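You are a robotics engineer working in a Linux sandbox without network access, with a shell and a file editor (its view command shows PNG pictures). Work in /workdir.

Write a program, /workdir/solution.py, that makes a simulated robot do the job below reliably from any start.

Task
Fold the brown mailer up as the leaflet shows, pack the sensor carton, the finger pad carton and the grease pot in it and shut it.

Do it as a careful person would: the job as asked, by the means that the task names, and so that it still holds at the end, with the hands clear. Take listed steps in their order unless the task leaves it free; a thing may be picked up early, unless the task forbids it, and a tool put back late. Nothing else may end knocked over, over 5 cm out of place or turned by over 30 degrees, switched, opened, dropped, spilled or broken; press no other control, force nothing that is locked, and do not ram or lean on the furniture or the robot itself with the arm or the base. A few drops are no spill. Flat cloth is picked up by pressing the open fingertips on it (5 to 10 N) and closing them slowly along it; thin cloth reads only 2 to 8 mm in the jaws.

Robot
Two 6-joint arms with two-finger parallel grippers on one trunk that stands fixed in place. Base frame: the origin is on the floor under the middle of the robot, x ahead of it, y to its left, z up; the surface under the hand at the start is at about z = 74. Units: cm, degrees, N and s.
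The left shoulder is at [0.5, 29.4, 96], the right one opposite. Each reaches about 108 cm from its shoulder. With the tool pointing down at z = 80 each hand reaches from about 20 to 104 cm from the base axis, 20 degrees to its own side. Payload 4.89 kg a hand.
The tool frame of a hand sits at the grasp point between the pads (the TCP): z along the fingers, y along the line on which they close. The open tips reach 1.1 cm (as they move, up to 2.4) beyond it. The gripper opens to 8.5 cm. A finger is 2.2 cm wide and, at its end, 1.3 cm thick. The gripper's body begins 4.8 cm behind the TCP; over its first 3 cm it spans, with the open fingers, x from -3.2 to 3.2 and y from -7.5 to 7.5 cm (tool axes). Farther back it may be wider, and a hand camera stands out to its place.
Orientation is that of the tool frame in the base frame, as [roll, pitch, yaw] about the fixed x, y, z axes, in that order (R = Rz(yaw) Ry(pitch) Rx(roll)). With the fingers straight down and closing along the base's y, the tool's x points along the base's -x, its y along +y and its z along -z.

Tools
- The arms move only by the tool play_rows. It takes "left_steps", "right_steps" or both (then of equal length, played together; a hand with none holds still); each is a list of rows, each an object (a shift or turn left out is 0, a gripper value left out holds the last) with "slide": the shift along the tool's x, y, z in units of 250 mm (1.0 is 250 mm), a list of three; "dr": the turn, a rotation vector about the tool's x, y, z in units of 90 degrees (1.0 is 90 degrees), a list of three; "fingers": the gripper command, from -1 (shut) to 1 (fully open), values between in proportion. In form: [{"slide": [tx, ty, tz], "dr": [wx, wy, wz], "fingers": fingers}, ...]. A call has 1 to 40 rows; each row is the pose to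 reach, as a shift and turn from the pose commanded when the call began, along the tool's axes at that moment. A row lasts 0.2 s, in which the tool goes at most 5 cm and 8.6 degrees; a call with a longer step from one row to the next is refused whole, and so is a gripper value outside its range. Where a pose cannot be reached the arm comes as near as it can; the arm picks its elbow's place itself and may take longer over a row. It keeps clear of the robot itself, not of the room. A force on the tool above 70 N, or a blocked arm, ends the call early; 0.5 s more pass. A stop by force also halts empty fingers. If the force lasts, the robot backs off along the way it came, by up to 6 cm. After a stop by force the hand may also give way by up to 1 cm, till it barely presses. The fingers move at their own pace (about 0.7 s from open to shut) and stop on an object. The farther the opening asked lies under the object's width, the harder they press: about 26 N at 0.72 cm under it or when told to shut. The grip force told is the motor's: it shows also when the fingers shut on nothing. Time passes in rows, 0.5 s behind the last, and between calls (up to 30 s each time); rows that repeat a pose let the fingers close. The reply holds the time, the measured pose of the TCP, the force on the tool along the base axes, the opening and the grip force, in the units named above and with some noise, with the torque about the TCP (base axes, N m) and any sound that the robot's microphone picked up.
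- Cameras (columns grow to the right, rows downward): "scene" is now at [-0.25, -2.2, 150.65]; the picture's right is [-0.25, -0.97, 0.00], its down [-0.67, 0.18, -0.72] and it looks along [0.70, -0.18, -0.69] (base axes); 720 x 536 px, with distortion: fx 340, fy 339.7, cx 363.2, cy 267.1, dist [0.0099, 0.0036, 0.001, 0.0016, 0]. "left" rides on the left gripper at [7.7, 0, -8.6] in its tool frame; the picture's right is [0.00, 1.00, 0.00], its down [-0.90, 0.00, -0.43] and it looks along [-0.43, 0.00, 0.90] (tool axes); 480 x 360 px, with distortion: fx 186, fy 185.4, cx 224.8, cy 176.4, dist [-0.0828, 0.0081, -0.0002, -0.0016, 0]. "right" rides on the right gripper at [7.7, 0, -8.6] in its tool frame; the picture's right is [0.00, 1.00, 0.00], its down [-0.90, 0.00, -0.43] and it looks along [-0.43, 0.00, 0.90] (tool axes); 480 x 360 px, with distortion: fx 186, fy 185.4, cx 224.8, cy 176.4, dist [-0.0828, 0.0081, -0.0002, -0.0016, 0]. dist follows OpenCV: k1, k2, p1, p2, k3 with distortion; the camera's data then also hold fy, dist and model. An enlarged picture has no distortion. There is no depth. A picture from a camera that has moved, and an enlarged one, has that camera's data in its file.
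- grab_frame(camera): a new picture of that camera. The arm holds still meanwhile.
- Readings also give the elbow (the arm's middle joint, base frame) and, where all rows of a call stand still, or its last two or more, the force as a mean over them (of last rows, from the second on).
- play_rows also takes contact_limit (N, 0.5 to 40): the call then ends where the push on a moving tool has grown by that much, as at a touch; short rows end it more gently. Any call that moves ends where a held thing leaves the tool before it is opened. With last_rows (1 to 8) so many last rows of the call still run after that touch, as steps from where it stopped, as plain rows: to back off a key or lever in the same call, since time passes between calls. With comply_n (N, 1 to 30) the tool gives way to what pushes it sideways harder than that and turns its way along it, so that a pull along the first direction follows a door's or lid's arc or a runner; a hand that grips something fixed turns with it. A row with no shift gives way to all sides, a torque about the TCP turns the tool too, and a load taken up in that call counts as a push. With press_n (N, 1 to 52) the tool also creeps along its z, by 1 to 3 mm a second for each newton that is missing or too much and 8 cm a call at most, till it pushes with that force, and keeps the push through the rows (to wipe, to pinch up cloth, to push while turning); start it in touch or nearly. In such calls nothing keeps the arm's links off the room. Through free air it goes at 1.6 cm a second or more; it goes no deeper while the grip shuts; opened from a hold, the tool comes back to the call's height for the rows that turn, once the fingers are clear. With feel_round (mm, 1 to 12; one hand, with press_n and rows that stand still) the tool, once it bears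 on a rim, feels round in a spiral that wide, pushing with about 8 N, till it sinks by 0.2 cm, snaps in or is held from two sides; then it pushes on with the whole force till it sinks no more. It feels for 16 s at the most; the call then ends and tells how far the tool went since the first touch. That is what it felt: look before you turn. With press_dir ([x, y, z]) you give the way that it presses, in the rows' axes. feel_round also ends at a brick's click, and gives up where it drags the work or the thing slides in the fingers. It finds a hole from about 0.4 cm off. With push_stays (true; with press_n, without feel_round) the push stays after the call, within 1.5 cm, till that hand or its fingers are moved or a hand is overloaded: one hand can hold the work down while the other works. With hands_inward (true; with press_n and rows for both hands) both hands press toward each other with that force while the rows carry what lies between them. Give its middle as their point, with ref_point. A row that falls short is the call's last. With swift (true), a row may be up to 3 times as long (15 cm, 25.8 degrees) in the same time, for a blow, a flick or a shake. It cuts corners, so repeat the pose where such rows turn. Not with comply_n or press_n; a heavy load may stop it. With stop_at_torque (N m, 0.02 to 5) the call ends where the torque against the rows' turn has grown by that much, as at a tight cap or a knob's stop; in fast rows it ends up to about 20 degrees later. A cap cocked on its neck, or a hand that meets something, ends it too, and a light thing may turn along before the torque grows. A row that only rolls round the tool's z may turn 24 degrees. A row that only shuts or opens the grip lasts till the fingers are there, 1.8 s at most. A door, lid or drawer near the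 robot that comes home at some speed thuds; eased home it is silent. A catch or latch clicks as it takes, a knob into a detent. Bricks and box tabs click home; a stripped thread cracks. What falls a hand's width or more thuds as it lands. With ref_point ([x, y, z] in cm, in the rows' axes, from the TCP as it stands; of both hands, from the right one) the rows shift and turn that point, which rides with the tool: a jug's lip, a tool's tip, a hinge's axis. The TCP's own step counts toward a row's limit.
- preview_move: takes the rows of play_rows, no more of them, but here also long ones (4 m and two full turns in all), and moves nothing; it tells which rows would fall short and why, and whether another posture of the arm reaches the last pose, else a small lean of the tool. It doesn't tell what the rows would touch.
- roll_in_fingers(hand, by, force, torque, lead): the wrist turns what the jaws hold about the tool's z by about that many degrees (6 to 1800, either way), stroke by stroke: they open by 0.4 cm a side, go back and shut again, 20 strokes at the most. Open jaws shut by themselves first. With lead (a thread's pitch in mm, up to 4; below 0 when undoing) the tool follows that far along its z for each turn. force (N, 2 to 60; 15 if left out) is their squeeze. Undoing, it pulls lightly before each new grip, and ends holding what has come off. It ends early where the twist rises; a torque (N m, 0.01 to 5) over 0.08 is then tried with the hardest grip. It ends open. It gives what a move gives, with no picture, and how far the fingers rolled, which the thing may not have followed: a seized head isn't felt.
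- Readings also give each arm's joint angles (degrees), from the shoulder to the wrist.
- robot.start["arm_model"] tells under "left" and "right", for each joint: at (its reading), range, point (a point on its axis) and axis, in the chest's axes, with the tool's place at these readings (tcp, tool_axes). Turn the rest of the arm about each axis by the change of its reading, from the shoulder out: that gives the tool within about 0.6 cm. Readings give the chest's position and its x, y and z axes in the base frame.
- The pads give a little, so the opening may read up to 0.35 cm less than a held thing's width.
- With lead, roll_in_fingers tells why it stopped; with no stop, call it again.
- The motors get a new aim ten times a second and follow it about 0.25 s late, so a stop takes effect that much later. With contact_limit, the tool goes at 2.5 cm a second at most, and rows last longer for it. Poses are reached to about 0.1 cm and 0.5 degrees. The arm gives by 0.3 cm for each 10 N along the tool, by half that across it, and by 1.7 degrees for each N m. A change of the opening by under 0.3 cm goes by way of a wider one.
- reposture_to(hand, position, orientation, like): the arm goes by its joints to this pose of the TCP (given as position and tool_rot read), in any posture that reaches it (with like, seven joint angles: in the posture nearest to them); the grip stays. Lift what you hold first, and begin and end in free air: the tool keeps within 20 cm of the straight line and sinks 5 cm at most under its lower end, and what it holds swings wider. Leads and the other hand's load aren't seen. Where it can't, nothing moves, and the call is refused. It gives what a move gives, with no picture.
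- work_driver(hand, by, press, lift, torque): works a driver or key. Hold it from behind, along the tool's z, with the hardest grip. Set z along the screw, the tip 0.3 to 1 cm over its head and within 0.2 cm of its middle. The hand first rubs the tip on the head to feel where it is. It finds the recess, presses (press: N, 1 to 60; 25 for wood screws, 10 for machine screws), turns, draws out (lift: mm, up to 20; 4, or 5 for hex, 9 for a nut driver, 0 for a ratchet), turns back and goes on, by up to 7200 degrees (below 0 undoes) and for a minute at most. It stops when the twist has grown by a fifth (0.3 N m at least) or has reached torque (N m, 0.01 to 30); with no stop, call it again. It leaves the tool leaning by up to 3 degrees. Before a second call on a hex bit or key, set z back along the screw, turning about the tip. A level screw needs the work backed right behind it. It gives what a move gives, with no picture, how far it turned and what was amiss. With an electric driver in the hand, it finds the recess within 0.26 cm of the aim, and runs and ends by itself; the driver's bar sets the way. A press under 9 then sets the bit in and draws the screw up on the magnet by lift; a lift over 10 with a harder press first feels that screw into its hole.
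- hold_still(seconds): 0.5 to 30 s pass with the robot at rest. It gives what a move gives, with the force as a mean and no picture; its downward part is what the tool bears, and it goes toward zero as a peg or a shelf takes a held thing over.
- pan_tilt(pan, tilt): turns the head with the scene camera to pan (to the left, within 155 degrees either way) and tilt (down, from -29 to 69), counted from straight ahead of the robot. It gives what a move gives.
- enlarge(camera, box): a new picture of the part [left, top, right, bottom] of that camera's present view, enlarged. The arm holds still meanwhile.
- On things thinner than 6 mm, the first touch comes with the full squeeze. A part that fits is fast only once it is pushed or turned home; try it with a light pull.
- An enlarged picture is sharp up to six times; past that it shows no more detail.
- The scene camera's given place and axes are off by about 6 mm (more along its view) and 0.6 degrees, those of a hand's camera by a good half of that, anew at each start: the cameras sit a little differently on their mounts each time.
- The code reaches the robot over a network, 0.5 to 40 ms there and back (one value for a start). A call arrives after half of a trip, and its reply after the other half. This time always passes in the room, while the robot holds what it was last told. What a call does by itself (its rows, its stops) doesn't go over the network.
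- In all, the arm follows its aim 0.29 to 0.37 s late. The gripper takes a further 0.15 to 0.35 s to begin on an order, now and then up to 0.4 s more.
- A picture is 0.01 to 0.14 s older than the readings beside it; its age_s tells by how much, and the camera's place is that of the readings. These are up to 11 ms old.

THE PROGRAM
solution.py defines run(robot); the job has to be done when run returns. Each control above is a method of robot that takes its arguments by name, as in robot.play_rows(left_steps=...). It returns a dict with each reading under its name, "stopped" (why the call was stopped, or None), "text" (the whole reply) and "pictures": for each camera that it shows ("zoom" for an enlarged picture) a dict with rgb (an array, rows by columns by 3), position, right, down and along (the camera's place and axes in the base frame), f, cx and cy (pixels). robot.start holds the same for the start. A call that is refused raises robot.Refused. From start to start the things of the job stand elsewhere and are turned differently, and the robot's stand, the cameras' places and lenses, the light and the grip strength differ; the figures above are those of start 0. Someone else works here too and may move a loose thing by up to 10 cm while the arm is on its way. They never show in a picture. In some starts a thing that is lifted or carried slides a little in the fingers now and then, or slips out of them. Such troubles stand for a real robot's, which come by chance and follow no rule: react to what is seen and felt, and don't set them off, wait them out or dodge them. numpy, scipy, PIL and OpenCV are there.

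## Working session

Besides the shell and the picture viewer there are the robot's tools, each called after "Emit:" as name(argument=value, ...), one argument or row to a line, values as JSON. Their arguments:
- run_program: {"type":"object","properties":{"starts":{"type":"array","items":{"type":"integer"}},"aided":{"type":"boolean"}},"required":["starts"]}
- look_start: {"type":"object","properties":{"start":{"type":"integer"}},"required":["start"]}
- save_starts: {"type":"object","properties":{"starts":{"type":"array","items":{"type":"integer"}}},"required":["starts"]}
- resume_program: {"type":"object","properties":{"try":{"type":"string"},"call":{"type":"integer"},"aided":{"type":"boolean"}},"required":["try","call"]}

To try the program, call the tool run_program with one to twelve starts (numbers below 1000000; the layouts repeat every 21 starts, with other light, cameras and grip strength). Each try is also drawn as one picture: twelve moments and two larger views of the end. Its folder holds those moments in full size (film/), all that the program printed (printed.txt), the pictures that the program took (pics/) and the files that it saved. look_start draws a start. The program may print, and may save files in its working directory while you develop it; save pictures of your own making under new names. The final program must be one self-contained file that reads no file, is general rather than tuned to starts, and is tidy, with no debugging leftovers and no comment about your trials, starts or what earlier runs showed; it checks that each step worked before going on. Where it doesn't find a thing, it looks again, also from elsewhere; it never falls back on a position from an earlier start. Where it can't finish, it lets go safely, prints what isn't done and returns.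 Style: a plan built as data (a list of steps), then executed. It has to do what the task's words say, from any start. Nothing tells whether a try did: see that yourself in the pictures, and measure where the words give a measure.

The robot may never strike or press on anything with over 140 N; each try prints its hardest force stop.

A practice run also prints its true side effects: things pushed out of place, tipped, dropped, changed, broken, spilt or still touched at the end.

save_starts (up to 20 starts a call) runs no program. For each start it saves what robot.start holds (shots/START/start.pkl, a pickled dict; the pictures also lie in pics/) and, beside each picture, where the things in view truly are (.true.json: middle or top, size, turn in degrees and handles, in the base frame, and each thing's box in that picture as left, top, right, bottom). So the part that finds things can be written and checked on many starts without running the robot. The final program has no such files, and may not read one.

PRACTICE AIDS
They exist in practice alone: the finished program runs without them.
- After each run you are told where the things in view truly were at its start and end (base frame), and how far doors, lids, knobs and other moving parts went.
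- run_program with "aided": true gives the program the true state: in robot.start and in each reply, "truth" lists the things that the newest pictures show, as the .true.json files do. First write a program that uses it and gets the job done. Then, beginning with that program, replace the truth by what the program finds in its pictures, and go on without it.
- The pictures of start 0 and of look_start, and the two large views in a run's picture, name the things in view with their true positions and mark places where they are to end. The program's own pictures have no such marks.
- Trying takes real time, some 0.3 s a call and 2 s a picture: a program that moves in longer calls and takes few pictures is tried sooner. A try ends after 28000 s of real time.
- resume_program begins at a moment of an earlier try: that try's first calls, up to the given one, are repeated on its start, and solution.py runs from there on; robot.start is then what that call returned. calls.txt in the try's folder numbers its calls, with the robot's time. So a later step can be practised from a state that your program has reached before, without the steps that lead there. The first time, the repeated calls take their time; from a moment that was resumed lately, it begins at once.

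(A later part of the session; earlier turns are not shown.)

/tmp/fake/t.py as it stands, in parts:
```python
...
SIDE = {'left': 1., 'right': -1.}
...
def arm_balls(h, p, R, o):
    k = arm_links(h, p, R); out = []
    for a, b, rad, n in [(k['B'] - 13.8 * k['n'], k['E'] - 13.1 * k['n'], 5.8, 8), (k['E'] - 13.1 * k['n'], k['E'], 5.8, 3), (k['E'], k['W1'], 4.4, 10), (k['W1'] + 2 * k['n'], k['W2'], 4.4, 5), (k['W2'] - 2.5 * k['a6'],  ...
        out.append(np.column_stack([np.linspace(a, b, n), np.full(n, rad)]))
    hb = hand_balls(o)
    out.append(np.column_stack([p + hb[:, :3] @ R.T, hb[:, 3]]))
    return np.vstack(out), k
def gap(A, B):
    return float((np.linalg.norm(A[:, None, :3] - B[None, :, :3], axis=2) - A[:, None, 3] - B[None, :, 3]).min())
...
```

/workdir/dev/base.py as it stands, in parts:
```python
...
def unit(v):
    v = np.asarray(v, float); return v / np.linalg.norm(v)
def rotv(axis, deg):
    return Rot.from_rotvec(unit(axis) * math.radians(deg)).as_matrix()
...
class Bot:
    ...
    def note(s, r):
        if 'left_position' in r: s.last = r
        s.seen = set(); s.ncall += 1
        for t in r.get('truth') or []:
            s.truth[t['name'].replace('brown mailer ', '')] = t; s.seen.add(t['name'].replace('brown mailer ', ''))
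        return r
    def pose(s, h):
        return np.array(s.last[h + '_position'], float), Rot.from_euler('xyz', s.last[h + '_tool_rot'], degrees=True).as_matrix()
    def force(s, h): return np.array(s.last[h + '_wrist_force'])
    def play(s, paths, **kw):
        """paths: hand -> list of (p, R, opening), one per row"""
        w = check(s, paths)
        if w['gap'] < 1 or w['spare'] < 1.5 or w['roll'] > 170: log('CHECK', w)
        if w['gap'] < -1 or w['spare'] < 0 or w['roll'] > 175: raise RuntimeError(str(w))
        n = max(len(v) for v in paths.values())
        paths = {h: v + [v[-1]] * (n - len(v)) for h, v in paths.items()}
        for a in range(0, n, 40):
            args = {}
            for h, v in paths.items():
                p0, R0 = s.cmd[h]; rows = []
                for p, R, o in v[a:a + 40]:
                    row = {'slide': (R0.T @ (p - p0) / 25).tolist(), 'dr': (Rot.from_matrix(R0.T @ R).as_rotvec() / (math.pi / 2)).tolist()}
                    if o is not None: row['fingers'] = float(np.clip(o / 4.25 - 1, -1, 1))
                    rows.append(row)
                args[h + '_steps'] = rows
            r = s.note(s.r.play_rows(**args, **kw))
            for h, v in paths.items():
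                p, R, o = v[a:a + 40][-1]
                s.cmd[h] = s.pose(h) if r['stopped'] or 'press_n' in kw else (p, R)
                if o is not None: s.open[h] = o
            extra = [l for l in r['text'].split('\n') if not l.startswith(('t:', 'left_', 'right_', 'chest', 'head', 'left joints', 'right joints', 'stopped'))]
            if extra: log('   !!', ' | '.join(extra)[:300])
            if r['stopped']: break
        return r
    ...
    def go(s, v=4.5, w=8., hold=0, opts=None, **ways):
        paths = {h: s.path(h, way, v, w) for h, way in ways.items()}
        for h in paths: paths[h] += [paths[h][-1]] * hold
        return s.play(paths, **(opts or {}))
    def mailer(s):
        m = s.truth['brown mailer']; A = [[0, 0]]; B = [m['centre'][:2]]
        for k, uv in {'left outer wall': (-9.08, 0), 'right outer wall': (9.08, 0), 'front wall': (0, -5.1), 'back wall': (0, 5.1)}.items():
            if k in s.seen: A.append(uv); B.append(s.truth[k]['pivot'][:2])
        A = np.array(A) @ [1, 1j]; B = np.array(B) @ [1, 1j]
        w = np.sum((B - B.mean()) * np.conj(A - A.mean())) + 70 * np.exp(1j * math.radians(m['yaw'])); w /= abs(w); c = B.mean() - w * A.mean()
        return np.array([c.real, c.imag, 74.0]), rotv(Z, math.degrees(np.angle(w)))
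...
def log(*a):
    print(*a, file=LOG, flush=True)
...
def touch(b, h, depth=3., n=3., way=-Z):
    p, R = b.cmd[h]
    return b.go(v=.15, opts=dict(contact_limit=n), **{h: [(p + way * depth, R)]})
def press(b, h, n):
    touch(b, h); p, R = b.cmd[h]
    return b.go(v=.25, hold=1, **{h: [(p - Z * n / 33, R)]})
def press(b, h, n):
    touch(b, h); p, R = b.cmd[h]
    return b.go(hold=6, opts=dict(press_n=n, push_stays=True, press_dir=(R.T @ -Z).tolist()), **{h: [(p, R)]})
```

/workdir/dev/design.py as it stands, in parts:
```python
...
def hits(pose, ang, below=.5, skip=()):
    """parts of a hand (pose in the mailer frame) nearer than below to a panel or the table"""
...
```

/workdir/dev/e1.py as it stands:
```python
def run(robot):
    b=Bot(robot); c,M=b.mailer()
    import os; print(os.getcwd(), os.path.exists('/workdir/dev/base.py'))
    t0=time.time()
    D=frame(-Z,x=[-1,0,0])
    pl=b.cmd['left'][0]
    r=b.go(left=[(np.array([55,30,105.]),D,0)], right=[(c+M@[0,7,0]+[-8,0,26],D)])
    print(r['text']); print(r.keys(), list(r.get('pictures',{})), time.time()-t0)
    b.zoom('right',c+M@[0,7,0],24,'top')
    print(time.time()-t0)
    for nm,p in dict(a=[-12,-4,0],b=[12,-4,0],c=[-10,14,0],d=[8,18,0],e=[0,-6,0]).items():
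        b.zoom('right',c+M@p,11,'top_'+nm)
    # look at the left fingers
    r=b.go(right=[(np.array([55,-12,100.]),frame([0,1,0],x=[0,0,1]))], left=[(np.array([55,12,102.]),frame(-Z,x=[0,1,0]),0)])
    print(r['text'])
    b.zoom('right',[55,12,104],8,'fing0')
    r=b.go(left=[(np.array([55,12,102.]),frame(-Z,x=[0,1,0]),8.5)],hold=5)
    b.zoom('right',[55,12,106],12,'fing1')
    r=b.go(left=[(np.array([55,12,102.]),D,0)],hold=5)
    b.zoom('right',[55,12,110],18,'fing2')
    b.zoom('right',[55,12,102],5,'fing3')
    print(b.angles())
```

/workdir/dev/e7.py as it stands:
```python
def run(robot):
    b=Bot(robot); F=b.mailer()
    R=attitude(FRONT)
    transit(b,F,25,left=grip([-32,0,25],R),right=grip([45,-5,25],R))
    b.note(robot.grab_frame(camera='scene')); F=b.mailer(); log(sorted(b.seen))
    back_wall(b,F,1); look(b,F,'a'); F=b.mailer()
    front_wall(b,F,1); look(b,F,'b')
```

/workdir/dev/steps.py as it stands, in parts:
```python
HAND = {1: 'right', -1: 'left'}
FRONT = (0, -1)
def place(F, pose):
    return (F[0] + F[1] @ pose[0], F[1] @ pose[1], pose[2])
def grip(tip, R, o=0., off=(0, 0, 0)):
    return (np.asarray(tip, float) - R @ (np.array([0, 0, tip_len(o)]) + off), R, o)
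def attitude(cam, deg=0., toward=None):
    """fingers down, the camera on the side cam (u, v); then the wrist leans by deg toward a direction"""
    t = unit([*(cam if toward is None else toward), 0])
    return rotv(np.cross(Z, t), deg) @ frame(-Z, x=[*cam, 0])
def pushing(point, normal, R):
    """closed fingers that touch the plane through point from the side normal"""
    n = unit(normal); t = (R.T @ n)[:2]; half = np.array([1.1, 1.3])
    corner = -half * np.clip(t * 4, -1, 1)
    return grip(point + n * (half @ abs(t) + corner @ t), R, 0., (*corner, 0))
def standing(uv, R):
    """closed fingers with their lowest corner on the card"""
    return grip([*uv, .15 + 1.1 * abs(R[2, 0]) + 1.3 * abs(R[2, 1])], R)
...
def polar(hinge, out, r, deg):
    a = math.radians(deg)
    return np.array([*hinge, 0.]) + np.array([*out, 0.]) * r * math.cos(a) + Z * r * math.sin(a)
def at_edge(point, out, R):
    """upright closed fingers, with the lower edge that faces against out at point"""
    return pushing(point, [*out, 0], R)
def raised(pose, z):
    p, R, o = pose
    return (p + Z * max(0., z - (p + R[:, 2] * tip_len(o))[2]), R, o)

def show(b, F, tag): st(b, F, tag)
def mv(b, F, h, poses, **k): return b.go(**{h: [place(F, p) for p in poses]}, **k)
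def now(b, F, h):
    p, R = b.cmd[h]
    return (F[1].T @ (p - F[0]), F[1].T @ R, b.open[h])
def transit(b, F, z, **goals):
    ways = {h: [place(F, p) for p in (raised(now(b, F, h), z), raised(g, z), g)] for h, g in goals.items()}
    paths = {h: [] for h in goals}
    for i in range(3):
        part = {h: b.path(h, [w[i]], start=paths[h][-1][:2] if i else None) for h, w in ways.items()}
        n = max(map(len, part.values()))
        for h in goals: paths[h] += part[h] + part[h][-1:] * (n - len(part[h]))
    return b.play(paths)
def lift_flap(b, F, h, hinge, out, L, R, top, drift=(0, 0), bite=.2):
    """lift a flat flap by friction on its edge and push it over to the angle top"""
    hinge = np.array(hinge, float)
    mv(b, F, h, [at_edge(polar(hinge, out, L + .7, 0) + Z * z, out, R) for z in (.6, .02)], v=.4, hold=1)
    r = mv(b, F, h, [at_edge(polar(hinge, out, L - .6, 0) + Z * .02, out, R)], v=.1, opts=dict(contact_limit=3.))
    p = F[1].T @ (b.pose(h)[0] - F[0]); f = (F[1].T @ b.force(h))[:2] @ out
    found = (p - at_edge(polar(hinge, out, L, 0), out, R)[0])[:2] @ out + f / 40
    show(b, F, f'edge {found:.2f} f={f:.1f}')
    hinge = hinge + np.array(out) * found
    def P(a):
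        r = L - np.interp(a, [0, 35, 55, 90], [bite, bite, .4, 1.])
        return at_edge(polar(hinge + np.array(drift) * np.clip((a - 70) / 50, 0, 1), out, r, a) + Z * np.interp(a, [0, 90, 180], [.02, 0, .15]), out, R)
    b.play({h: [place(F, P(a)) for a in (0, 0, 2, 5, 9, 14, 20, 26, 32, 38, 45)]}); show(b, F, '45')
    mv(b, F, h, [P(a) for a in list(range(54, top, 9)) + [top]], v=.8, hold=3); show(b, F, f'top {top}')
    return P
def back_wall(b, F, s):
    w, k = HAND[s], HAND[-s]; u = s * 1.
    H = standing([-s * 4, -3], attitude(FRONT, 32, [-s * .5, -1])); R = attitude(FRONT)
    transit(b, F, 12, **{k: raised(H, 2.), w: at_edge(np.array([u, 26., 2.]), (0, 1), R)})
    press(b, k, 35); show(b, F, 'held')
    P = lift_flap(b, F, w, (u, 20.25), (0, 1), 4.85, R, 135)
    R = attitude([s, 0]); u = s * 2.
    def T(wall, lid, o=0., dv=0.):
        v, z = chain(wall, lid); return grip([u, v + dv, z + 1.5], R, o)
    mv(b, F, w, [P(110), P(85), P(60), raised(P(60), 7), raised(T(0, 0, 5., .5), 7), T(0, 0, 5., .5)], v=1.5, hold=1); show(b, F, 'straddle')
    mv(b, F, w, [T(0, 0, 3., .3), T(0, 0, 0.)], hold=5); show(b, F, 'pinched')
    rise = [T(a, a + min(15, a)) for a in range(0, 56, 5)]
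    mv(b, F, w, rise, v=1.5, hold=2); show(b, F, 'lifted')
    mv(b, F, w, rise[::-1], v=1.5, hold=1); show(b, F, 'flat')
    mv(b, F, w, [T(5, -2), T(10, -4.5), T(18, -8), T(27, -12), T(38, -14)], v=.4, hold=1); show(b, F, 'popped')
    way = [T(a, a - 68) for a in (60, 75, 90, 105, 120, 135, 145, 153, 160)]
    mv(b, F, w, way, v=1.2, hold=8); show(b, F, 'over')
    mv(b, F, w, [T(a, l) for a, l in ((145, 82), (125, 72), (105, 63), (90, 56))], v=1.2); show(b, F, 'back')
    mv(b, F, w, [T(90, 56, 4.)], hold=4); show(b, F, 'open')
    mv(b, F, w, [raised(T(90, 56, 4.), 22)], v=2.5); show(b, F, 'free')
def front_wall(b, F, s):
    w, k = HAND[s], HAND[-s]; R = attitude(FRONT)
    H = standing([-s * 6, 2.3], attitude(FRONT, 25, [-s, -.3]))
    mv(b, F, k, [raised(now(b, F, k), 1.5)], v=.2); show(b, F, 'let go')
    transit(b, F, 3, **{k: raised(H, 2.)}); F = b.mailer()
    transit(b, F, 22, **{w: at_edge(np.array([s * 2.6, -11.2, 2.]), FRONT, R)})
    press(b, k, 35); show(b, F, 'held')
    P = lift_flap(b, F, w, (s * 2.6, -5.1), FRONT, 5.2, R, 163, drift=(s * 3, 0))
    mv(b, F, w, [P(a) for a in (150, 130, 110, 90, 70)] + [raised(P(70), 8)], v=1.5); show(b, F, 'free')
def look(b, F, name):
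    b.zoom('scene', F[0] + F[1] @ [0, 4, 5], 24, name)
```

Emit:
run_program(
  starts=[10],
  aided=true,
)

```text
start 10: the program ran to its end; ended at 80 s after 30 calls; force stops 0; side effects: pack bench is still touched; spares box is still touched; picture: runs/012_start10/film.png
truly, at the start (base frame, cm): brown mailer middle [66.2, -15.5, 74.1], turned -122.0 degrees; sensor carton middle [94.8, -1.0, 75.1], turned -81.0 degrees; brown mailer inside top [66.5, -15.7, 74.2], turned -122.0 degrees; finger pad carton middle [87.6, 19.1, 75.0], turned 163.0 degrees; grease pot middle [69.8, -39.6, 75.2], turned -21.0 degrees; brown mailer right inner wall middle [57.0, -30.2, 74.1], turned to -0.0 degrees (shut 90.0, open 0.0); brown mailer right wall top middle [58.5, -27.8, 74.1], turned to -0.0 degrees (shut 90.0, open 0.0); brown mailer right outer wall middle [60.0, -25.4, 74.1], turned to -0.0 degrees (shut 90.0, open 0.0); brown mailer right back ear middle [66.7, -28.9, 74.1], turned to 0.0 degrees (shut 90.0, open 0.0); brown mailer right front ear middle [53.9, -20.9, 74.1], turned to -0.0 degrees (shut 90.0, open 0.0); brown mailer right lid wing middle [73.9, -32.3, 74.1], turned to 0.0 degrees (shut 90.0, open 0.0); brown mailer back wall middle [72.7, -19.6, 74.1], turned to -0.0 degrees (shut 90.0, open 0.0); brown mailer front wall middle [59.7, -11.4, 74.1], turned to 0.0 degrees (shut 90.0, open 0.0); brown mailer lid middle [79.1, -23.6, 74.1], turned to -0.0 degrees (shut 90.0, open 0.0); brown mailer left front ear middle [65.6, -2.2, 74.1], turned to -0.0 degrees (shut 90.0, open 0.0); brown mailer tuck flap middle [85.3, -27.5, 74.1], turned to -0.0 degrees (shut 90.0, open 0.0)
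truly, at the end (base frame, cm): brown mailer middle [66.4, -15.6, 74.1], turned -122.0 degrees; sensor carton middle [94.8, -1.0, 75.1], turned -81.0 degrees; brown mailer inside top [66.7, -15.9, 74.2], turned -122.0 degrees; finger pad carton middle [87.6, 19.1, 75.0], turned 163.0 degrees; grease pot middle [69.8, -39.6, 75.2], turned -21.0 degrees; brown mailer left outer wall middle [72.6, -5.7, 74.1], turned to 0.1 degrees (shut 90.0, open 0.0); brown mailer left back ear middle [78.6, -10.3, 74.1], turned to 0.0 degrees (shut 90.0, open 0.0); brown mailer left wall top middle [74.1, -3.3, 74.1], turned to -0.0 degrees (shut 90.0, open 0.0); brown mailer back wall middle [72.9, -19.8, 74.1], turned to 0.0 degrees (shut 90.0, open 0.0); brown mailer front wall middle [59.9, -11.6, 74.1], turned to 0.9 degrees (shut 90.0, open 0.0); brown mailer left front ear middle [65.9, -2.3, 74.1], turned to 0.1 degrees (shut 90.0, open 0.0); brown mailer left inner wall middle [75.6, -1.0, 74.1], turned to -0.0 degrees (shut 90.0, open 0.0); brown mailer right front ear middle [54.1, -21.0, 74.1], turned to 0.0 degrees (shut 90.0, open 0.0); brown mailer left lid wing middle [84.9, -15.3, 74.1], turned to 0.0 degrees (shut 90.0, open 0.0); brown mailer lid middle [79.3, -23.8, 74.1], turned to -0.0 degrees (shut 90.0, open 0.0); brown mailer right outer wall middle [60.2, -25.6, 74.1], turned to 0.0 degrees (shut 90.0, open 0.0)
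truly, parts that move: brown mailer right inner wall turns from 90 (shut) to 0 (open) degrees: -0 at the start, -0 to -0 on the way, -0 at the end; brown mailer right wall top turns from 90 (shut) to 0 (open) degrees: -0 at the start, -0 to -0 on the way, 0 at the end; brown mailer right outer wall turns from 90 (shut) to 0 (open) degrees: -0 at the start, -0 to 0.1 on the way, 0 at the end; brown mailer right back ear turns from 90 (shut) to 0 (open) degrees: 0 at the start, 0 to 0 on the way, 0 at the end; brown mailer right front ear turns from 90 (shut) to 0 (open) degrees: -0 at the start, -0 to -0 on the way, 0 at the end; brown mailer right lid wing turns from 90 (shut) to 0 (open) degrees: 0 at the start, 0 to 0 on the way, -0 at the end; brown mailer back wall turns from 90 (shut) to 0 (open) degrees: -0 at the start, -0 to -0 on the way, 0 at the end; brown mailer front wall turns from 90 (shut) to 0 (open) degrees: 0 at the start, 0 to 0.9 on the way, 0.9 at the end
```

```bash
cd /workdir && cat > lg <<'EOF'
#!/bin/bash
d=$(ls -d /workdir/runs/* | tail -${2:-1} | head -1); echo $d; tail -n ${1:-60} $d/log.txt | cut -c1-250 | sed -e 's/stopped in row/stop/' 
EOF
chmod +x lg; ./lg
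```

```text
/workdir/runs/012_start10
['back wall', 'brown mailer', 'finger pad carton', 'front wall', 'grease pot', 'inside', 'left back ear', 'left front ear', 'left inner wall', 'left lid wing', 'left outer wall', 'left wall top', 'right inner wall', 'right outer wall', 'right wall to
#5 11s held l:[-4.00 -3.05 0.67] F[1.3 -7.9 35.7] r:[1.04 27.06 1.95] F[-0.2 0.6 -0.6]   M=[66.2, -15.5, 74.1] -122.0 t0
#7 15s edge 0.66 f=0.1 l:[-4.00 -3.05 0.67] F[0.2 -7.7 36.2] r:[1.01 26.86 -0.02] F[-0.6 0.1 1.0] stop 3 (right hand): the force  M=[66.2, -15.5, 74.1] -122.0 t0
#8 18s 45 l:[-3.99 -3.04 0.67] F[0.7 -7.2 35.8] r:[1.04 25.30 3.14] F[-0.1 -0.6 0.9]   M=[66.2, -15.5, 74.1] -122.0 t0
#9 21s top 135 l:[-3.99 -3.04 0.67] F[0.6 -7.5 36.4] r:[0.97 19.26 2.66] F[0.4 -1.0 -0.8]   M=[66.2, -15.5, 74.1] -122.0 t0
#10 27s straddle l:[-4.00 -3.03 0.67] F[0.6 -7.3 35.7] r:[1.97 20.81 1.48] F[-0.6 -0.5 0.4]   M=[66.2, -15.6, 74.1] -122.0 t0
#11 29s pinched l:[-4.00 -3.03 0.67] F[0.5 -7.4 35.7] r:[1.99 20.23 1.46] F[-0.0 -0.1 0.4]   M=[66.2, -15.6, 74.1] -122.0 t0
#12 33s lifted l:[-3.99 -3.02 0.67] F[2.6 -8.1 35.8] r:[1.93 11.54 15.06] F[0.6 -0.2 0.3]   M=[66.3, -15.6, 74.1] -122.0 t0
#13 37s flat l:[-4.00 -3.01 0.67] F[0.7 -8.4 35.5] r:[2.05 20.31 1.42] F[-0.3 -0.2 0.0]   M=[66.3, -15.6, 74.1] -122.0 t0
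#14 39s popped l:[-4.00 -3.01 0.67] F[0.9 -7.8 35.9] r:[2.00 18.95 2.20] F[-0.1 -0.3 -0.1]   M=[66.3, -15.6, 74.1] -122.0 t0
#15 46s over l:[-4.01 -3.00 0.67] F[0.6 -7.5 35.4] r:[2.02 -0.04 13.27] F[-0.7 -0.3 -0.6]   M=[66.3, -15.6, 74.1] -122.0 t0
#16 49s back l:[-4.00 -2.99 0.67] F[1.5 -9.1 35.8] r:[2.01 10.75 14.84] F[0.2 -0.2 -0.1]   M=[66.3, -15.6, 74.1] -122.0 t0
#17 51s open l:[-4.00 -2.99 0.67] F[0.5 -7.8 36.4] r:[1.98 10.75 14.86] F[-0.3 -0.4 1.1]   M=[66.3, -15.6, 74.1] -122.0 t0
#18 52s free l:[-4.00 -2.99 0.67] F[0.7 -7.7 35.0] r:[1.99 10.61 21.89] F[0.2 0.1 0.7]   M=[66.3, -15.6, 74.1] -122.0 t0
#20 54s let go l:[-4.04 -3.12 0.67] F[0.1 -2.2 20.8] r:[1.94 10.53 21.86] F[0.5 -0.4 0.3]   M=[66.3, -15.6, 74.1] -122.0 t0
#24 64s held l:[-6.05 2.35 0.39] F[1.1 -7.4 33.0] r:[2.57 -12.28 2.03] F[0.3 0.7 0.3]   M=[66.4, -15.6, 74.1] -122.0 t0
#26 69s edge 0.07 f=0.4 l:[-6.05 2.35 0.39] F[0.6 -6.1 34.1] r:[2.57 -11.46 -0.01] F[-0.6 -0.4 1.3] stop 7 (right hand): the force  M=[66.4, -15.6, 74.1] -122.0 t0
#27 72s 45 l:[-6.05 2.35 0.39] F[0.6 -7.9 34.8] r:[2.53 -9.82 3.46] F[0.2 0.5 -0.3]  FW=1 M=[66.4, -15.6, 74.1] -122.0 t0
#28 77s top 163 l:[-6.05 2.37 0.39] F[1.1 -7.4 33.9] r:[5.54 -2.33 1.26] F[0.4 0.6 0.5]  FW=1 M=[66.4, -15.6, 74.1] -122.0 t0
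#29 80s free l:[-6.05 2.37 0.39] F[0.7 -6.5 34.4] r:[2.60 -7.87 8.07] F[0.0 -1.2 0.4]  FW=1 M=[66.4, -15.6, 74.1] -122.0 t0
```

```bash
cd /workdir && python3 - <<'EOF'
s=open('dev/steps.py').read()
a=s.index("    mv(b, F, h, [at_edge(polar(hinge, out, L + .7"); z=s.index("    def P(a):")
s=s[:a]+'''    E = lambda d, z: at_edge(polar(hinge, out, L + d, 0) + Z * z, out, R)
    mv(b, F, h, [E(.7, .5)], v=1, hold=2); sync(b, h)
    for d in (-.4, -.7):
        mv(b, F, h, ([E(.5, -.05)] if d > -.5 else []) + [E(d, -.05)], v=.3, hold=2)
        found = (F[1].T @ (b.pose(h)[0] - F[0]) - E(0, 0)[0])[:2] @ out
        show(b, F, f'edge {found:.2f}')
        if found - d > .18: break
    hinge = hinge + np.array(out) * found
'''+s[z:]
s=s.replace("bite=.2","bite=.3").replace("[.02, 0, .15]","[-.04, 0, .15]")
s=s.replace("def lift_flap(","""def sync(b, h):
    b.cmd[h] = b.pose(h)
def let_go(b, h):
    p, R = b.cmd[h]
    b.go(v=.6, hold=2, **{h: [(p + Z * 3.6, R)]}); sync(b, h)
def lift_flap(""")
s=s.replace("mv(b, F, k, [raised(now(b, F, k), 1.5)], v=.2);","let_go(b, k);")
open('dev/steps.py','w').write(s)
s=open('dev/base.py').read()
s=s.replace("for l in r['text'].split('\\n') if not","for l in r['text'].split('\\n') if not")
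open('dev/base.py','w').write(s)
s=open('dev/e7.py').read()
s=s.replace("right=grip([45,-5,25],R)","right=grip([28,-12,25],R)").replace("log(sorted(b.seen))","log(len(b.seen), 'lid' in b.seen, 'tuck flap' in b.seen)")
open('dev/e7.py','w').write(s)
EOF
./mk dev/base.py dev/kin.py dev/model.py dev/steps.py dev/e7.py && python3 dev/fake.py 10; ls runs/012_start10/pics
```

```text
CHECK {'gap': 0.5100376673164304, 'spare': 32.5018564119013, 'roll': 47.94224455652699}
CHECK {'gap': 0.9825321817791253, 'spare': 31.783567132555135, 'roll': 47.016817436838004}
dry run ok
000_left.json
000_left.png
000_right.json
000_right.png
000_scene.json
000_scene.png
002_scene.json
002_scene.png
027_zoom.json
027_zoom.png
041_zoom.json
041_zoom.png
```

Emit:
run_program(
  starts=[10],
  aided=true,
)

```text
start 10: the program ran to its end; ended at 82 s after 30 calls; force stops 0; side effects: pack bench is still touched; spares box is still touched; picture: runs/013_start10/film.png
truly, at the start (base frame, cm): brown mailer middle [66.2, -15.5, 74.1], turned -122.0 degrees; sensor carton middle [94.8, -1.0, 75.1], turned -81.0 degrees; brown mailer inside top [66.5, -15.7, 74.2], turned -122.0 degrees; finger pad carton middle [87.6, 19.1, 75.0], turned 163.0 degrees; grease pot middle [69.8, -39.6, 75.2], turned -21.0 degrees; brown mailer right inner wall middle [57.0, -30.2, 74.1], turned to -0.0 degrees (shut 90.0, open 0.0); brown mailer right wall top middle [58.5, -27.8, 74.1], turned to -0.0 degrees (shut 90.0, open 0.0); brown mailer right outer wall middle [60.0, -25.4, 74.1], turned to -0.0 degrees (shut 90.0, open 0.0); brown mailer right back ear middle [66.7, -28.9, 74.1], turned to 0.0 degrees (shut 90.0, open 0.0); brown mailer right front ear middle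 [53.9, -20.9, 74.1], turned to -0.0 degrees (shut 90.0, open 0.0); brown mailer right lid wing middle [73.9, -32.3, 74.1], turned to 0.0 degrees (shut 90.0, open 0.0); brown mailer back wall middle [72.7, -19.6, 74.1], turned to -0.0 degrees (shut 90.0, open 0.0); brown mailer front wall middle [59.7, -11.4, 74.1], turned to 0.0 degrees (shut 90.0, open 0.0); brown mailer lid middle [79.1, -23.6, 74.1], turned to -0.0 degrees (shut 90.0, open 0.0); brown mailer left front ear middle [65.6, -2.2, 74.1], turned to -0.0 degrees (shut 90.0, open 0.0); brown mailer tuck flap middle [85.3, -27.5, 74.1], turned to -0.0 degrees (shut 90.0, open 0.0)
truly, at the end (base frame, cm): brown mailer middle [66.5, -15.7, 74.1], turned -121.0 degrees; sensor carton middle [94.8, -1.0, 75.1], turned -81.0 degrees; brown mailer inside top [66.8, -15.9, 74.2], turned -121.0 degrees; finger pad carton middle [87.6, 19.1, 75.0], turned 163.0 degrees; grease pot middle [69.8, -39.6, 75.2], turned -21.0 degrees; brown mailer left outer wall middle [72.4, -5.6, 74.1], turned to 0.1 degrees (shut 90.0, open 0.0); brown mailer left back ear middle [77.5, -9.6, 76.3], turned to -24.1 degrees (shut 90.0, open 0.0); brown mailer back wall middle [71.3, -18.6, 76.7], turned to 79.1 degrees (shut 90.0, open 0.0); brown mailer left wall top middle [73.9, -3.2, 74.1], turned to -0.0 degrees (shut 90.0, open 0.0); brown mailer left lid wing middle [80.0, -11.9, 82.9], turned to 0.1 degrees (shut 90.0, open 0.0); brown mailer front wall middle [59.9, -11.8, 74.1], turned to 0.0 degrees (shut 90.0, open 0.0); brown mailer left front ear middle [65.6, -2.4, 74.1], turned to 0.1 degrees (shut 90.0, open 0.0); brown mailer left inner wall middle [75.3, -0.8, 74.1], turned to -0.0 degrees (shut 90.0, open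 0.0); brown mailer lid middle [74.7, -20.6, 82.8], turned to -33.3 degrees (shut 90.0, open 0.0); brown mailer right front ear middle [54.4, -21.4, 74.1], turned to 0.0 degrees (shut 90.0, open 0.0); brown mailer right outer wall middle [60.5, -25.8, 74.1], turned to 0.1 degrees (shut 90.0, open 0.0)
truly, parts that move: brown mailer right inner wall turns from 90 (shut) to 0 (open) degrees: -0 at the start, -0 to -0 on the way, -0 at the end; brown mailer right wall top turns from 90 (shut) to 0 (open) degrees: -0 at the start, -0 to -0 on the way, 0 at the end; brown mailer right outer wall turns from 90 (shut) to 0 (open) degrees: -0 at the start, -0 to 0.1 on the way, 0.1 at the end; brown mailer right back ear turns from 90 (shut) to 0 (open) degrees: 0 at the start, -23.7 to 0 on the way, -23.7 at the end; brown mailer right front ear turns from 90 (shut) to 0 (open) degrees: -0 at the start, -0 to -0 on the way, 0 at the end; brown mailer right lid wing turns from 90 (shut) to 0 (open) degrees: 0 at the start, 0 to 0.1 on the way, 0.1 at the end; brown mailer back wall turns from 90 (shut) to 0 (open) degrees: -0 at the start, -0 to 156.5 on the way, 79.1 at the end; brown mailer front wall turns from 90 (shut) to 0 (open) degrees: 0 at the start, 0 to 0.1 on the way, 0 at the end
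```

```bash
cd /workdir && ./lg
```

```text
/workdir/runs/013_start10
16 False False
#5 11s held l:[-4.01 -3.03 0.67] F[1.4 -7.9 35.8] r:[1.07 27.07 2.15] F[-0.2 0.6 -0.6]   M=[66.2, -15.5, 74.1] -122.0 t0
#7 14s edge -0.13 l:[-4.00 -3.02 0.67] F[0.6 -9.2 36.2] r:[1.05 26.08 -0.00] F[-0.4 5.9 0.8]   M=[66.2, -15.5, 74.1] -122.0 t0
#8 17s 45 l:[-4.00 -3.03 0.67] F[0.5 -8.0 35.8] r:[1.19 24.72 3.35] F[0.5 5.8 2.4]  TF=45 M=[66.2, -15.5, 74.1] -122.0 t0
#9 20s top 135 l:[-4.01 -3.02 0.68] F[1.3 -8.9 36.2] r:[1.05 18.56 2.72] F[0.2 1.2 0.5]  TF=138 M=[66.2, -15.5, 74.1] -122.0 t0
#10 27s straddle l:[-4.00 -3.01 0.68] F[0.4 -8.4 36.3] r:[2.10 20.90 1.41] F[-0.1 -0.1 0.5]  TF=72 M=[66.2, -15.5, 74.1] -122.0 t0
#11 29s pinched l:[-4.01 -3.00 0.68] F[0.9 -7.6 36.9] r:[2.05 20.29 1.45] F[1.4 0.2 1.0]  TF=90 M=[66.2, -15.5, 74.1] -122.0 t0
#12 33s lifted l:[-4.01 -2.98 0.68] F[0.9 -6.4 35.9] r:[1.95 11.67 15.05] F[-3.3 2.5 2.0]  BW=57 L=11 TF=22 M=[66.3, -15.6, 74.1] -122.0 t0
#13 37s flat l:[-4.02 -2.97 0.68] F[0.7 -6.8 35.6] r:[2.00 20.34 1.43] F[-2.0 -1.9 3.1]  BW=1 L=-2 TF=91 M=[66.3, -15.6, 74.1] -122.0 t0
#14 39s popped l:[-4.02 -2.99 0.68] F[-0.7 -6.8 37.0] r:[2.28 19.32 2.17] F[3.1 7.6 0.3]  BW=30 L=-41 TF=102 M=[66.2, -15.6, 74.1] -123.0 t0
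#15 46s over l:[-4.01 -2.98 0.68] F[0.7 -6.6 34.8] r:[1.99 0.09 13.51] F[-1.9 0.4 7.1]  BW=156 LBE=-54 L=-65 TF=-1 M=[66.2, -15.6, 74.1] -123.0 t0
#16 50s back l:[-4.02 -2.96 0.69] F[0.1 -5.8 34.9] r:[2.03 10.85 14.75] F[-0.3 1.3 0.2]  BW=91 LBE=-24 L=-36 TF=36 M=[66.2, -15.6, 74.1] -122.0 t0
#17 51s open l:[-4.00 -2.95 0.69] F[0.7 -6.3 35.2] r:[2.03 10.86 14.80] F[0.7 0.3 0.4]  BW=84 LBE=-24 L=-35 TF=36 M=[66.2, -15.6, 74.1] -122.0 t0
#18 52s free l:[-4.00 -2.95 0.69] F[1.0 -6.5 35.7] r:[2.08 10.69 21.88] F[0.0 -0.4 -0.6]  BW=79 LBE=-24 L=-33 TF=36 M=[66.2, -15.6, 74.1] -122.0 t0
#20 55s let go l:[-4.03 -3.12 2.39] F[-0.2 0.1 0.1] r:[1.96 10.74 21.83] F[0.2 0.7 -0.5]  BW=79 LBE=-24 L=-33 TF=36 M=[66.2, -15.5, 74.1] -122.0 t0
#24 67s held l:[-6.02 2.38 0.40] F[1.7 -10.1 34.2] r:[2.67 -12.12 1.92] F[0.8 -0.2 -0.8]  BW=79 LBE=-24 L=-33 TF=36? M=[66.2, -15.5, 74.1] -122.0 t0
#26 71s edge -0.22 l:[-6.03 2.42 0.41] F[0.5 -5.8 34.0] r:[2.65 -11.20 0.01] F[1.9 -8.9 3.3]  BW=79 LBE=-24 L=-33 TF=36? M=[66.3, -15.6, 74.1] -122.0 t0
#27 74s 45 l:[-6.03 2.43 0.41] F[0.9 -6.9 34.3] r:[2.55 -9.34 3.40] F[0.2 0.1 0.1]  BW=79 LBE=-24 L=-33 TF=36? M=[66.5, -15.7, 74.1] -120.0 t0
#28 79s top 163 l:[-6.03 2.43 0.41] F[0.6 -5.9 34.9] r:[5.56 -1.82 1.25] F[-0.3 0.7 -0.9]  BW=79 LBE=-24 L=-33? RBE=-24 TF=36? M=[66.5, -15.7, 74.1] -121.0 t0
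#29 82s free l:[-6.03 2.44 0.41] F[0.5 -5.5 34.2] r:[2.61 -7.44 8.00] F[0.5 -0.3 0.3]  BW=79 LBE=-24 L=-33 RBE=-24? TF=36? M=[66.5, -15.7, 74.1] -121.0 t0
```

```bash
cd /workdir && python3 - <<'EOF'
s=open('dev/steps.py').read()
a=s.index("    for d in (-.4, -.7):"); z=s.index("    def P(a):")
s=s[:a]+'''    way, d = [E(.5, -.03)], -.2
    for _ in range(6):
        mv(b, F, h, way + [E(d, -.03)], v=.3, hold=3); way = []
        f = (F[1].T @ b.force(h))[:2] @ out
        show(b, F, f'edge {d:.2f} {f:.1f}')
        if f > 2.5: break
        d -= .18
    hinge = hinge + np.array(out) * (d + (f - 5) / 27 + bite)
'''+s[z:]
s=s.replace("bite=.3","bite=.2").replace("[-.04, 0, .15]","[-.03, 0, .15]")
s=s.replace("def lift_flap(","""def hold_down(b, h, against=np.zeros(3), n=42):
    touch(b, h); p, R = b.cmd[h]
    opts = dict(press_n=n, push_stays=True, press_dir=(R.T @ -Z).tolist())
    radial = unit((p - [6, 42 * SIDE[h], 0]) * [1, 1, 0])
    b.go(v=.06, hold=4, opts=opts, **{h: [(p - radial * .2, R)]})
    p, R = b.cmd[h]; side = (b.force(h) - against) * [1, 1, 0]
    if np.linalg.norm(side) > 3: b.go(v=.06, hold=2, opts=opts, **{h: [(p + side / 40, R)]})
def lift_flap(""")
s=s.replace("press(b, k, 35); show(b, F, 'held')\n    P = lift_flap(b, F, w, (u, 20.25)","hold_down(b, k); show(b, F, 'held')\n    P = lift_flap(b, F, w, (u, 20.25)")
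s=s.replace("press(b, k, 35)","hold_down(b, k)")
s=s.replace("135, 145, 153, 160)]","135, 145, 153, 160, 167)]").replace("mv(b, F, w, way, v=1.2, hold=8)","mv(b, F, w, way, v=1.2, hold=15)").replace("T(a, a - 68)","T(a, min(a - 62, 92))")
s=s.replace("R, 163, drift","R, 164, drift")
s+='''
def ear_pose(s, e, a, r=3.3):
    """the finger behind the ear on side s of the front (e = -1) or back (e = 1) wall, at its angle a"""
    t = math.radians(a)
    along, normal = np.array([s * math.cos(t), -e * math.sin(t), 0]), np.array([s * math.sin(t), e * math.cos(t), 0])
    if e < 0: R = attitude([s, -1.], np.interp(a, [90, 150], [0, 0]))
    else:
        turn = math.radians(np.interp(a, [20, 120], [0, 85]))
        cam = [s * math.cos(turn), -math.sin(turn)]
        R = attitude(cam, np.interp(a, [0, 60, 120], [45, 30, 12]), cam)
    p, R, o = pushing(np.array([s * 8.85, e * 5.1, 2.]) + along * r + normal * .08, normal, R)
    return p, R, o
def holder(s):
    return standing([-s * 5.2, -1.2], attitude(FRONT, 14, [-s * .6, -1]))
'''
open('dev/steps.py','w').write(s)
EOF
cat > dev/t2.py <<'EOF'
s=1
base={'back wall':88,'lid':-33,'tuck flap':36,'front wall':90,'left back ear':-35,'right back ear':-35,'left front ear':-35,'right front ear':-35}
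H=holder(s); print('holder',hits(H,base,.8,('base',)))
FS=[(np.array([64,-16,74.]),rotv(Z,-112)),(np.array([50,22,74.]),rotv(Z,-90))]
def gaps(W,H,s):
    out=[]
    for F in FS:
        for q in (1,-1):
            Ms=np.diag([q,1,1.]); My=np.diag([1,q,1.])
            A,k=arm_balls(HAND[s*q],*place(F,(Ms@W[0],Ms@W[1]@My,W[2]))); B,k2=arm_balls(HAND[-s*q],*place(F,(Ms@H[0],Ms@H[1]@My,H[2])))
            out.append((round(gap(A,B),1),round(k['spare']),round(k['roll']),round(k['bend'])))
    return out
for e,n in((-1,'right front ear'),(1,'right back ear')):
    for a in (-65,-35,0,30,60,90,120,145,165):
        ang=dict(base); ang[n]=max(a,-35)
        if e>0: ang['right front ear']=90
        W=ear_pose(s,e,a); print(e,a,hits(W,ang,.6,(n,)),gaps(W,H,s))
EOF
./dt dev/t2.py
```

```text
holder []
-1 -65 [] [(3.1, 41, -14, 90), (3.1, 21, -37, 90), (3.1, 27, 1, 90), (3.1, 56, -48, 90)]
-1 -35 [] [(5.7, 43, -16, 90), (5.7, 22, -39, 90), (5.7, 29, -1, 90), (5.7, 57, -52, 90)]
-1 0 [] [(6.3, 43, -18, 90), (6.3, 21, -40, 90), (6.3, 29, -3, 90), (6.3, 55, -54, 90)]
-1 30 [] [(5.9, 41, -19, 90), (5.9, 19, -39, 90), (5.9, 28, -3, 90), (5.9, 54, -53, 90)]
-1 60 [] [(5.7, 39, -21, 90), (5.7, 17, -40, 90), (5.7, 26, -6, 90), (5.7, 51, -53, 90)]
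-1 90 [] [(4.0, 38, -19, 90), (4.0, 16, -39, 90), (4.0, 25, -5, 90), (4.0, 50, -51, 90)]
-1 120 [('heel+', 'front wall', 0.55)] [(2.8, 37, -18, 90), (2.8, 16, -38, 90), (2.8, 23, -3, 90), (2.8, 50, -48, 90)]
-1 145 [] [(0.7, 35, -16, 90), (0.7, 14, -36, 90), (0.7, 21, -2, 90), (0.7, 49, -45, 90)]
-1 165 [('heel+', 'front wall', 0.55)] [(0.9, 35, -15, 90), (0.9, 15, -35, 90), (0.9, 21, -1, 90), (0.9, 49, -44, 90)]
1 -65 [('palm', 'right lid wing', 0.38), ('block', 'right lid wing', -0.09), ('heel+', 'right lid wing', 0.41), ('link+', 'right lid wing', 0.01)] [(11.1, 37, -84, 45), (11.1, 8, -99, 45), (11.1, 28, -61, 49), (11.1, 39, -121, 49)]
1 -35 [] [(12.0, 38, -86, 45), (12.0, 9, -101, 45), (12.0, 30, -61, 49), (12.0, 39, -123, 50)]
1 0 [] [(12.9, 41, -88, 45), (12.9, 11, -102, 46), (12.9, 32, -62, 48), (12.9, 41, -126, 51)]
1 30 [('pad+', 'right outer wall', 0.55), ('pad-', 'right outer wall', 0.51)] [(11.8, 44, -74, 54), (11.8, 15, -89, 53), (11.8, 34, -51, 59), (11.8, 46, -113, 55)]
1 60 [] [(7.7, 47, -39, 70), (7.7, 21, -56, 64), (7.7, 35, -21, 78), (7.7, 54, -79, 60)]
1 90 [('heel+', 'right front ear', 0.34)] [(3.1, 45, -7, 87), (3.1, 22, -26, 80), (3.1, 31, 9, 87), (3.1, 56, -42, 75)]
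1 120 [('pad+', 'right front ear', 0.1), ('pad-', 'right front ear', 0.09)] [(0.2, 39, 23, 85), (0.2, 18, 2, 89), (0.2, 25, 37, 83), (0.2, 52, -9, 88)]
1 145 [] [(0.1, 37, 23, 85), (0.1, 17, 3, 89), (0.1, 24, 37, 83), (0.1, 51, -7, 89)]
1 165 [] [(0.6, 36, 24, 85), (0.6, 15, 4, 89), (0.6, 22, 37, 83), (0.6, 50, -6, 89)]
```

```bash
cd /workdir && python3 - <<'EOF'
s=open('dev/steps.py').read()
s=s.replace("def ear_pose(s, e, a, r=3.3):","def ear_pose(s, e, a):")
s=s.replace("    t = math.radians(a)\n    along,","    t = math.radians(a); r = np.interp(a, [40, 90], [3.3, 2.6])\n    along,")
s=s.replace("attitude([s, -1.], np.interp(a, [90, 150], [0, 0]))","attitude([s, -1.], np.interp(a, [90, 150], [0, 8]), [s, 0])")
s=s.replace("np.interp(a, [0, 60, 120], [45, 30, 12]), cam)","np.interp(a, [0, 60, 120], [45, 30, 14]), np.array(cam) + [s * .6, 0])")
s=s.replace("e * 5.1, 2.])","e * 5.1, 2.3])")
s=s.replace("""    mv(b, F, h, [P(a) for a in list(range(54, top""","""    if top > 45: mv(b, F, h, [P(a) for a in list(range(54, top""")
s+='''
def ears(b, F, s, top=165):
    w = HAND[s]
    for e in (1, -1):
        start = ear_pose(s, e, -65); away = (start[0] + [s * 5, 0, 1], start[1], 0.)
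        transit(b, F, 9, **{w: away})
        mv(b, F, w, [ear_pose(s, e, a) for a in range(-65, top + 1, 10)], v=1., hold=6); show(b, F, f'ear {s} {e}')
        back = ear_pose(s, e, 150)
        mv(b, F, w, [back, raised(back, 7.5)], v=1.2, hold=2); show(b, F, 'free')
def side_pose(s, wall, inner, r, deg, o):
    """the inner finger on the inner wall; the angles of both walls are to the table"""
    d = lambda a: np.array([s * math.cos(math.radians(a)), 0, math.sin(math.radians(a))])
    point = np.array([s * 9.08, 0, .075]) + 5.2 * d(wall) + .48 * d((wall + inner) / 2) + r * d(inner) + .08 * d(inner - 90)
    R = attitude(FRONT, deg, [s, 0]); back = 1.3 * np.clip(4 * math.sin(math.radians(inner + deg)), 0, 1)
    return grip(point - d(180 - deg) * (o / 2 + back), R, o)
def straddle(s, z, deg, o):
    """the outer finger against the standing outer wall"""
    a = math.radians(deg)
    return grip([s * (9.17 - o / 2 * math.cos(a)), 0, z + o / 2 * math.sin(a)], attitude(FRONT, deg, [s, 0]), o)
def shifted(pose, d): return (pose[0] + d, pose[1], pose[2])
def side_wall(b, F, s):
    w = HAND[s]; R = attitude(FRONT)
    transit(b, F, 9, **{w: at_edge(np.array([s * 20.6, -2.3, 2.]), (s, 0), R)})
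    lift_flap(b, F, w, (s * 14.52, -2.3), (s, 0), 5.33, R, 45)
    V = lambda v: np.array([0, v, 0])
    mv(b, F, w, [shifted(side_pose(s, *k[:5]), V(k[5])) for k in ((12, 58, 4.8, 0, 0, -2.3), (28, 76, 4.4, 0, 0, -2), (45, 93, 4., 10, 0, -1), (58, 110, 3.8, 28, 0, 0))], v=.8, hold=1); show(b, F, 'up')
    mv(b, F, w, [side_pose(s, 58, 110, 3.8, 40, 5.5)], v=.8, hold=2); show(b, F, 'opened')
    mv(b, F, w, [side_pose(s, *k) for k in ((72, 135, 3.8, 45, 5.5), (82, 155, 3.8, 42, 5.5))], v=.8, hold=1); show(b, F, 'over')
    for k in ((3.3, 35, 5), (3., 15, 4.3), (2.4, 0, 3.3), (2.1, 0, 2.2), (2., 0, 1.2)):
        mv(b, F, w, [straddle(s, *k)], v=.6, w=5, hold=1); show(b, F, f'straddle {k}')
    mv(b, F, w, [grip([s * 8.84, 0, 2], R, 0.)], v=.6, hold=5); show(b, F, 'squeezed')
    mv(b, F, w, [grip([s * 8.84, 0, 2], R, 3.)], v=.6, hold=4); show(b, F, 'opened')
    mv(b, F, w, [grip([s * 8.84, 0, 9], R, 3.)], v=2); show(b, F, 'free')
'''
open('dev/steps.py','w').write(s)
EOF
cat > dev/e7.py <<'EOF'
def see(b):
    b.note(b.r.grab_frame(camera='right')); return b.mailer()
def run(robot):
    b=Bot(robot); F=b.mailer()
    back_wall(b,F,1); F=b.mailer()
    front_wall(b,F,1); let_go(b,'left')
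    transit(b,F,12,right=grip([14,-6,16],attitude(FRONT)),left=raised(holder(1),2)); F=see(b)
    hold_down(b,'left'); show(b,F,'held'); look(b,F,'a')
EOF
./mk dev/base.py dev/kin.py dev/model.py dev/steps.py dev/e7.py && python3 dev/fake.py 10; ./dt dev/t2.py | cut -c1-150
```

```text
CHECK {'gap': -0.02464146458900318, 'spare': 32.17085745383212, 'roll': 47.54638241640543}
CHECK {'gap': 0.46022146657367213, 'spare': 31.512145148707866, 'roll': 46.62900966698705}
dry run ok
holder []
-1 -65 [] [(3.2, 41, -14, 90), (3.2, 21, -37, 90), (3.2, 27, 1, 90), (3.2, 56, -48, 90)]
-1 -35 [] [(5.8, 43, -16, 90), (5.8, 22, -39, 90), (5.8, 29, -1, 90), (5.8, 57, -52, 90)]
-1 0 [] [(6.4, 43, -18, 90), (6.4, 21, -40, 90), (6.4, 29, -3, 90), (6.4, 55, -54, 90)]
-1 30 [] [(6.0, 41, -19, 90), (6.0, 19, -39, 90), (6.0, 27, -3, 90), (6.0, 53, -53, 90)]
-1 60 [] [(5.7, 39, -21, 90), (5.7, 17, -40, 90), (5.7, 26, -5, 90), (5.7, 51, -53, 90)]
-1 90 [] [(4.4, 38, -19, 90), (4.4, 16, -39, 90), (4.4, 25, -4, 90), (4.4, 50, -51, 90)]
-1 120 [] [(3.7, 39, -19, 86), (3.7, 17, -39, 86), (3.7, 26, -4, 87), (3.7, 51, -51, 86)]
-1 145 [] [(1.9, 38, -19, 83), (1.9, 16, -39, 83), (1.9, 25, -4, 84), (1.9, 50, -51, 83)]
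-1 165 [] [(1.9, 38, -18, 83), (1.9, 17, -38, 82), (1.9, 25, -4, 84), (1.9, 51, -50, 82)]
1 -65 [('palm', 'right lid wing', 0.37), ('block', 'right lid wing', 0.12), ('heel+', 'right lid wing', 0.2), ('link+', 'right lid wing', -0.16)] [(11
1 -35 [] [(12.0, 38, -86, 45), (12.0, 9, -101, 45), (12.0, 30, -61, 49), (12.0, 39, -123, 50)]
1 0 [] [(12.9, 41, -88, 45), (12.9, 11, -102, 46), (12.9, 32, -62, 48), (12.9, 41, -126, 51)]
1 30 [] [(11.9, 43, -75, 53), (11.9, 14, -90, 53), (11.9, 34, -52, 58), (11.9, 45, -113, 56)]
1 60 [] [(7.9, 46, -42, 65), (7.9, 19, -58, 61), (7.9, 34, -22, 72), (7.9, 51, -81, 60)]
1 90 [] [(3.9, 44, -10, 78), (3.9, 20, -28, 73), (3.9, 32, 7, 84), (3.9, 54, -46, 69)]
1 120 [] [(1.5, 41, 20, 88), (1.5, 18, 0, 83), (1.5, 27, 35, 89), (1.5, 52, -13, 80)]
1 145 [] [(1.3, 39, 20, 88), (1.3, 17, 1, 83), (1.3, 26, 35, 89), (1.3, 51, -11, 81)]
1 165 [] [(1.4, 38, 21, 88), (1.4, 16, 2, 83), (1.4, 25, 35, 89), (1.4, 50, -10, 81)]
```

Emit:
run_program(
  starts=[10],
  aided=true,
)

```text
start 10: the program ran to its end; ended at 98 s after 36 calls; force stops 0; side effects: spares box is still touched; picture: runs/014_start10/film.png
truly, at the start (base frame, cm): brown mailer middle [66.2, -15.5, 74.1], turned -122.0 degrees; sensor carton middle [94.8, -1.0, 75.1], turned -81.0 degrees; brown mailer inside top [66.5, -15.7, 74.2], turned -122.0 degrees; finger pad carton middle [87.6, 19.1, 75.0], turned 163.0 degrees; grease pot middle [69.8, -39.6, 75.2], turned -21.0 degrees; brown mailer right inner wall middle [57.0, -30.2, 74.1], turned to -0.0 degrees (shut 90.0, open 0.0); brown mailer right wall top middle [58.5, -27.8, 74.1], turned to -0.0 degrees (shut 90.0, open 0.0); brown mailer right outer wall middle [60.0, -25.4,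 74.1], turned to -0.0 degrees (shut 90.0, open 0.0); brown mailer right back ear middle [66.7, -28.9, 74.1], turned to 0.0 degrees (shut 90.0, open 0.0); brown mailer right front ear middle [53.9, -20.9, 74.1], turned to -0.0 degrees (shut 90.0, open 0.0); brown mailer right lid wing middle [73.9, -32.3, 74.1], turned to 0.0 degrees (shut 90.0, open 0.0); brown mailer back wall middle [72.7, -19.6, 74.1], turned to -0.0 degrees (shut 90.0, open 0.0); brown mailer front wall middle [59.7, -11.4, 74.1], turned to 0.0 degrees (shut 90.0, open 0.0); brown mailer lid middle [79.1, -23.6, 74.1], turned to -0.0 degrees (shut 90.0, open 0.0); brown mailer left front ear middle [65.6, -2.2, 74.1], turned to -0.0 degrees (shut 90.0, open 0.0); brown mailer tuck flap middle [85.3, -27.5, 74.1], turned to -0.0 degrees (shut 90.0, open 0.0)
truly, at the end (base frame, cm): brown mailer middle [65.8, -15.3, 74.1], turned -122.0 degrees; sensor carton middle [94.8, -1.0, 75.1], turned -81.0 degrees; brown mailer inside top [66.1, -15.5, 74.2], turned -122.0 degrees; finger pad carton middle [87.6, 19.1, 75.0], turned 163.0 degrees; grease pot middle [69.8, -39.6, 75.2], turned -21.0 degrees; brown mailer left outer wall middle [72.0, -5.4, 74.1], turned to 0.1 degrees (shut 90.0, open 0.0); brown mailer left front ear middle [65.2, -2.0, 74.1], turned to 0.1 degrees (shut 90.0, open 0.0); brown mailer front wall middle [59.3, -11.3, 74.1], turned to 0.1 degrees (shut 90.0, open 0.0); brown mailer back wall middle [70.4, -18.2, 76.7], turned to 82.9 degrees (shut 90.0, open 0.0); brown mailer left wall top middle [73.5, -3.0, 74.1], turned to -0.0 degrees (shut 90.0, open 0.0); brown mailer left back ear middle [77.1, -10.0, 76.3], turned to -38.6 degrees (shut 90.0, open 0.0); brown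 mailer left inner wall middle [74.9, -0.7, 74.1], turned to -0.0 degrees (shut 90.0, open 0.0); brown mailer left lid wing middle [78.8, -11.5, 83.2], turned to 0.1 degrees (shut 90.0, open 0.0); brown mailer lid middle [73.3, -20.1, 83.1], turned to -32.7 degrees (shut 90.0, open 0.0); brown mailer right outer wall middle [59.6, -25.2, 74.1], turned to 0.0 degrees (shut 90.0, open 0.0); brown mailer right front ear middle [53.5, -20.7, 74.1], turned to 0.0 degrees (shut 90.0, open 0.0)
truly, parts that move: brown mailer right inner wall turns from 90 (shut) to 0 (open) degrees: -0 at the start, -0 to -0 on the way, -0 at the end; brown mailer right wall top turns from 90 (shut) to 0 (open) degrees: -0 at the start, -0 to -0 on the way, -0 at the end; brown mailer right outer wall turns from 90 (shut) to 0 (open) degrees: -0 at the start, -0 to -0 on the way, 0 at the end; brown mailer right back ear turns from 90 (shut) to 0 (open) degrees: 0 at the start, -38.6 to 0 on the way, -38.6 at the end; brown mailer right front ear turns from 90 (shut) to 0 (open) degrees: -0 at the start, -0 to -0 on the way, 0 at the end; brown mailer right lid wing turns from 90 (shut) to 0 (open) degrees: 0 at the start, 0 to 0.1 on the way, 0.1 at the end; brown mailer back wall turns from 90 (shut) to 0 (open) degrees: -0 at the start, -0 to 162.7 on the way, 82.9 at the end; brown mailer front wall turns from 90 (shut) to 0 (open) degrees: 0 at the start, 0 to 0.1 on the way, 0.1 at the end
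```

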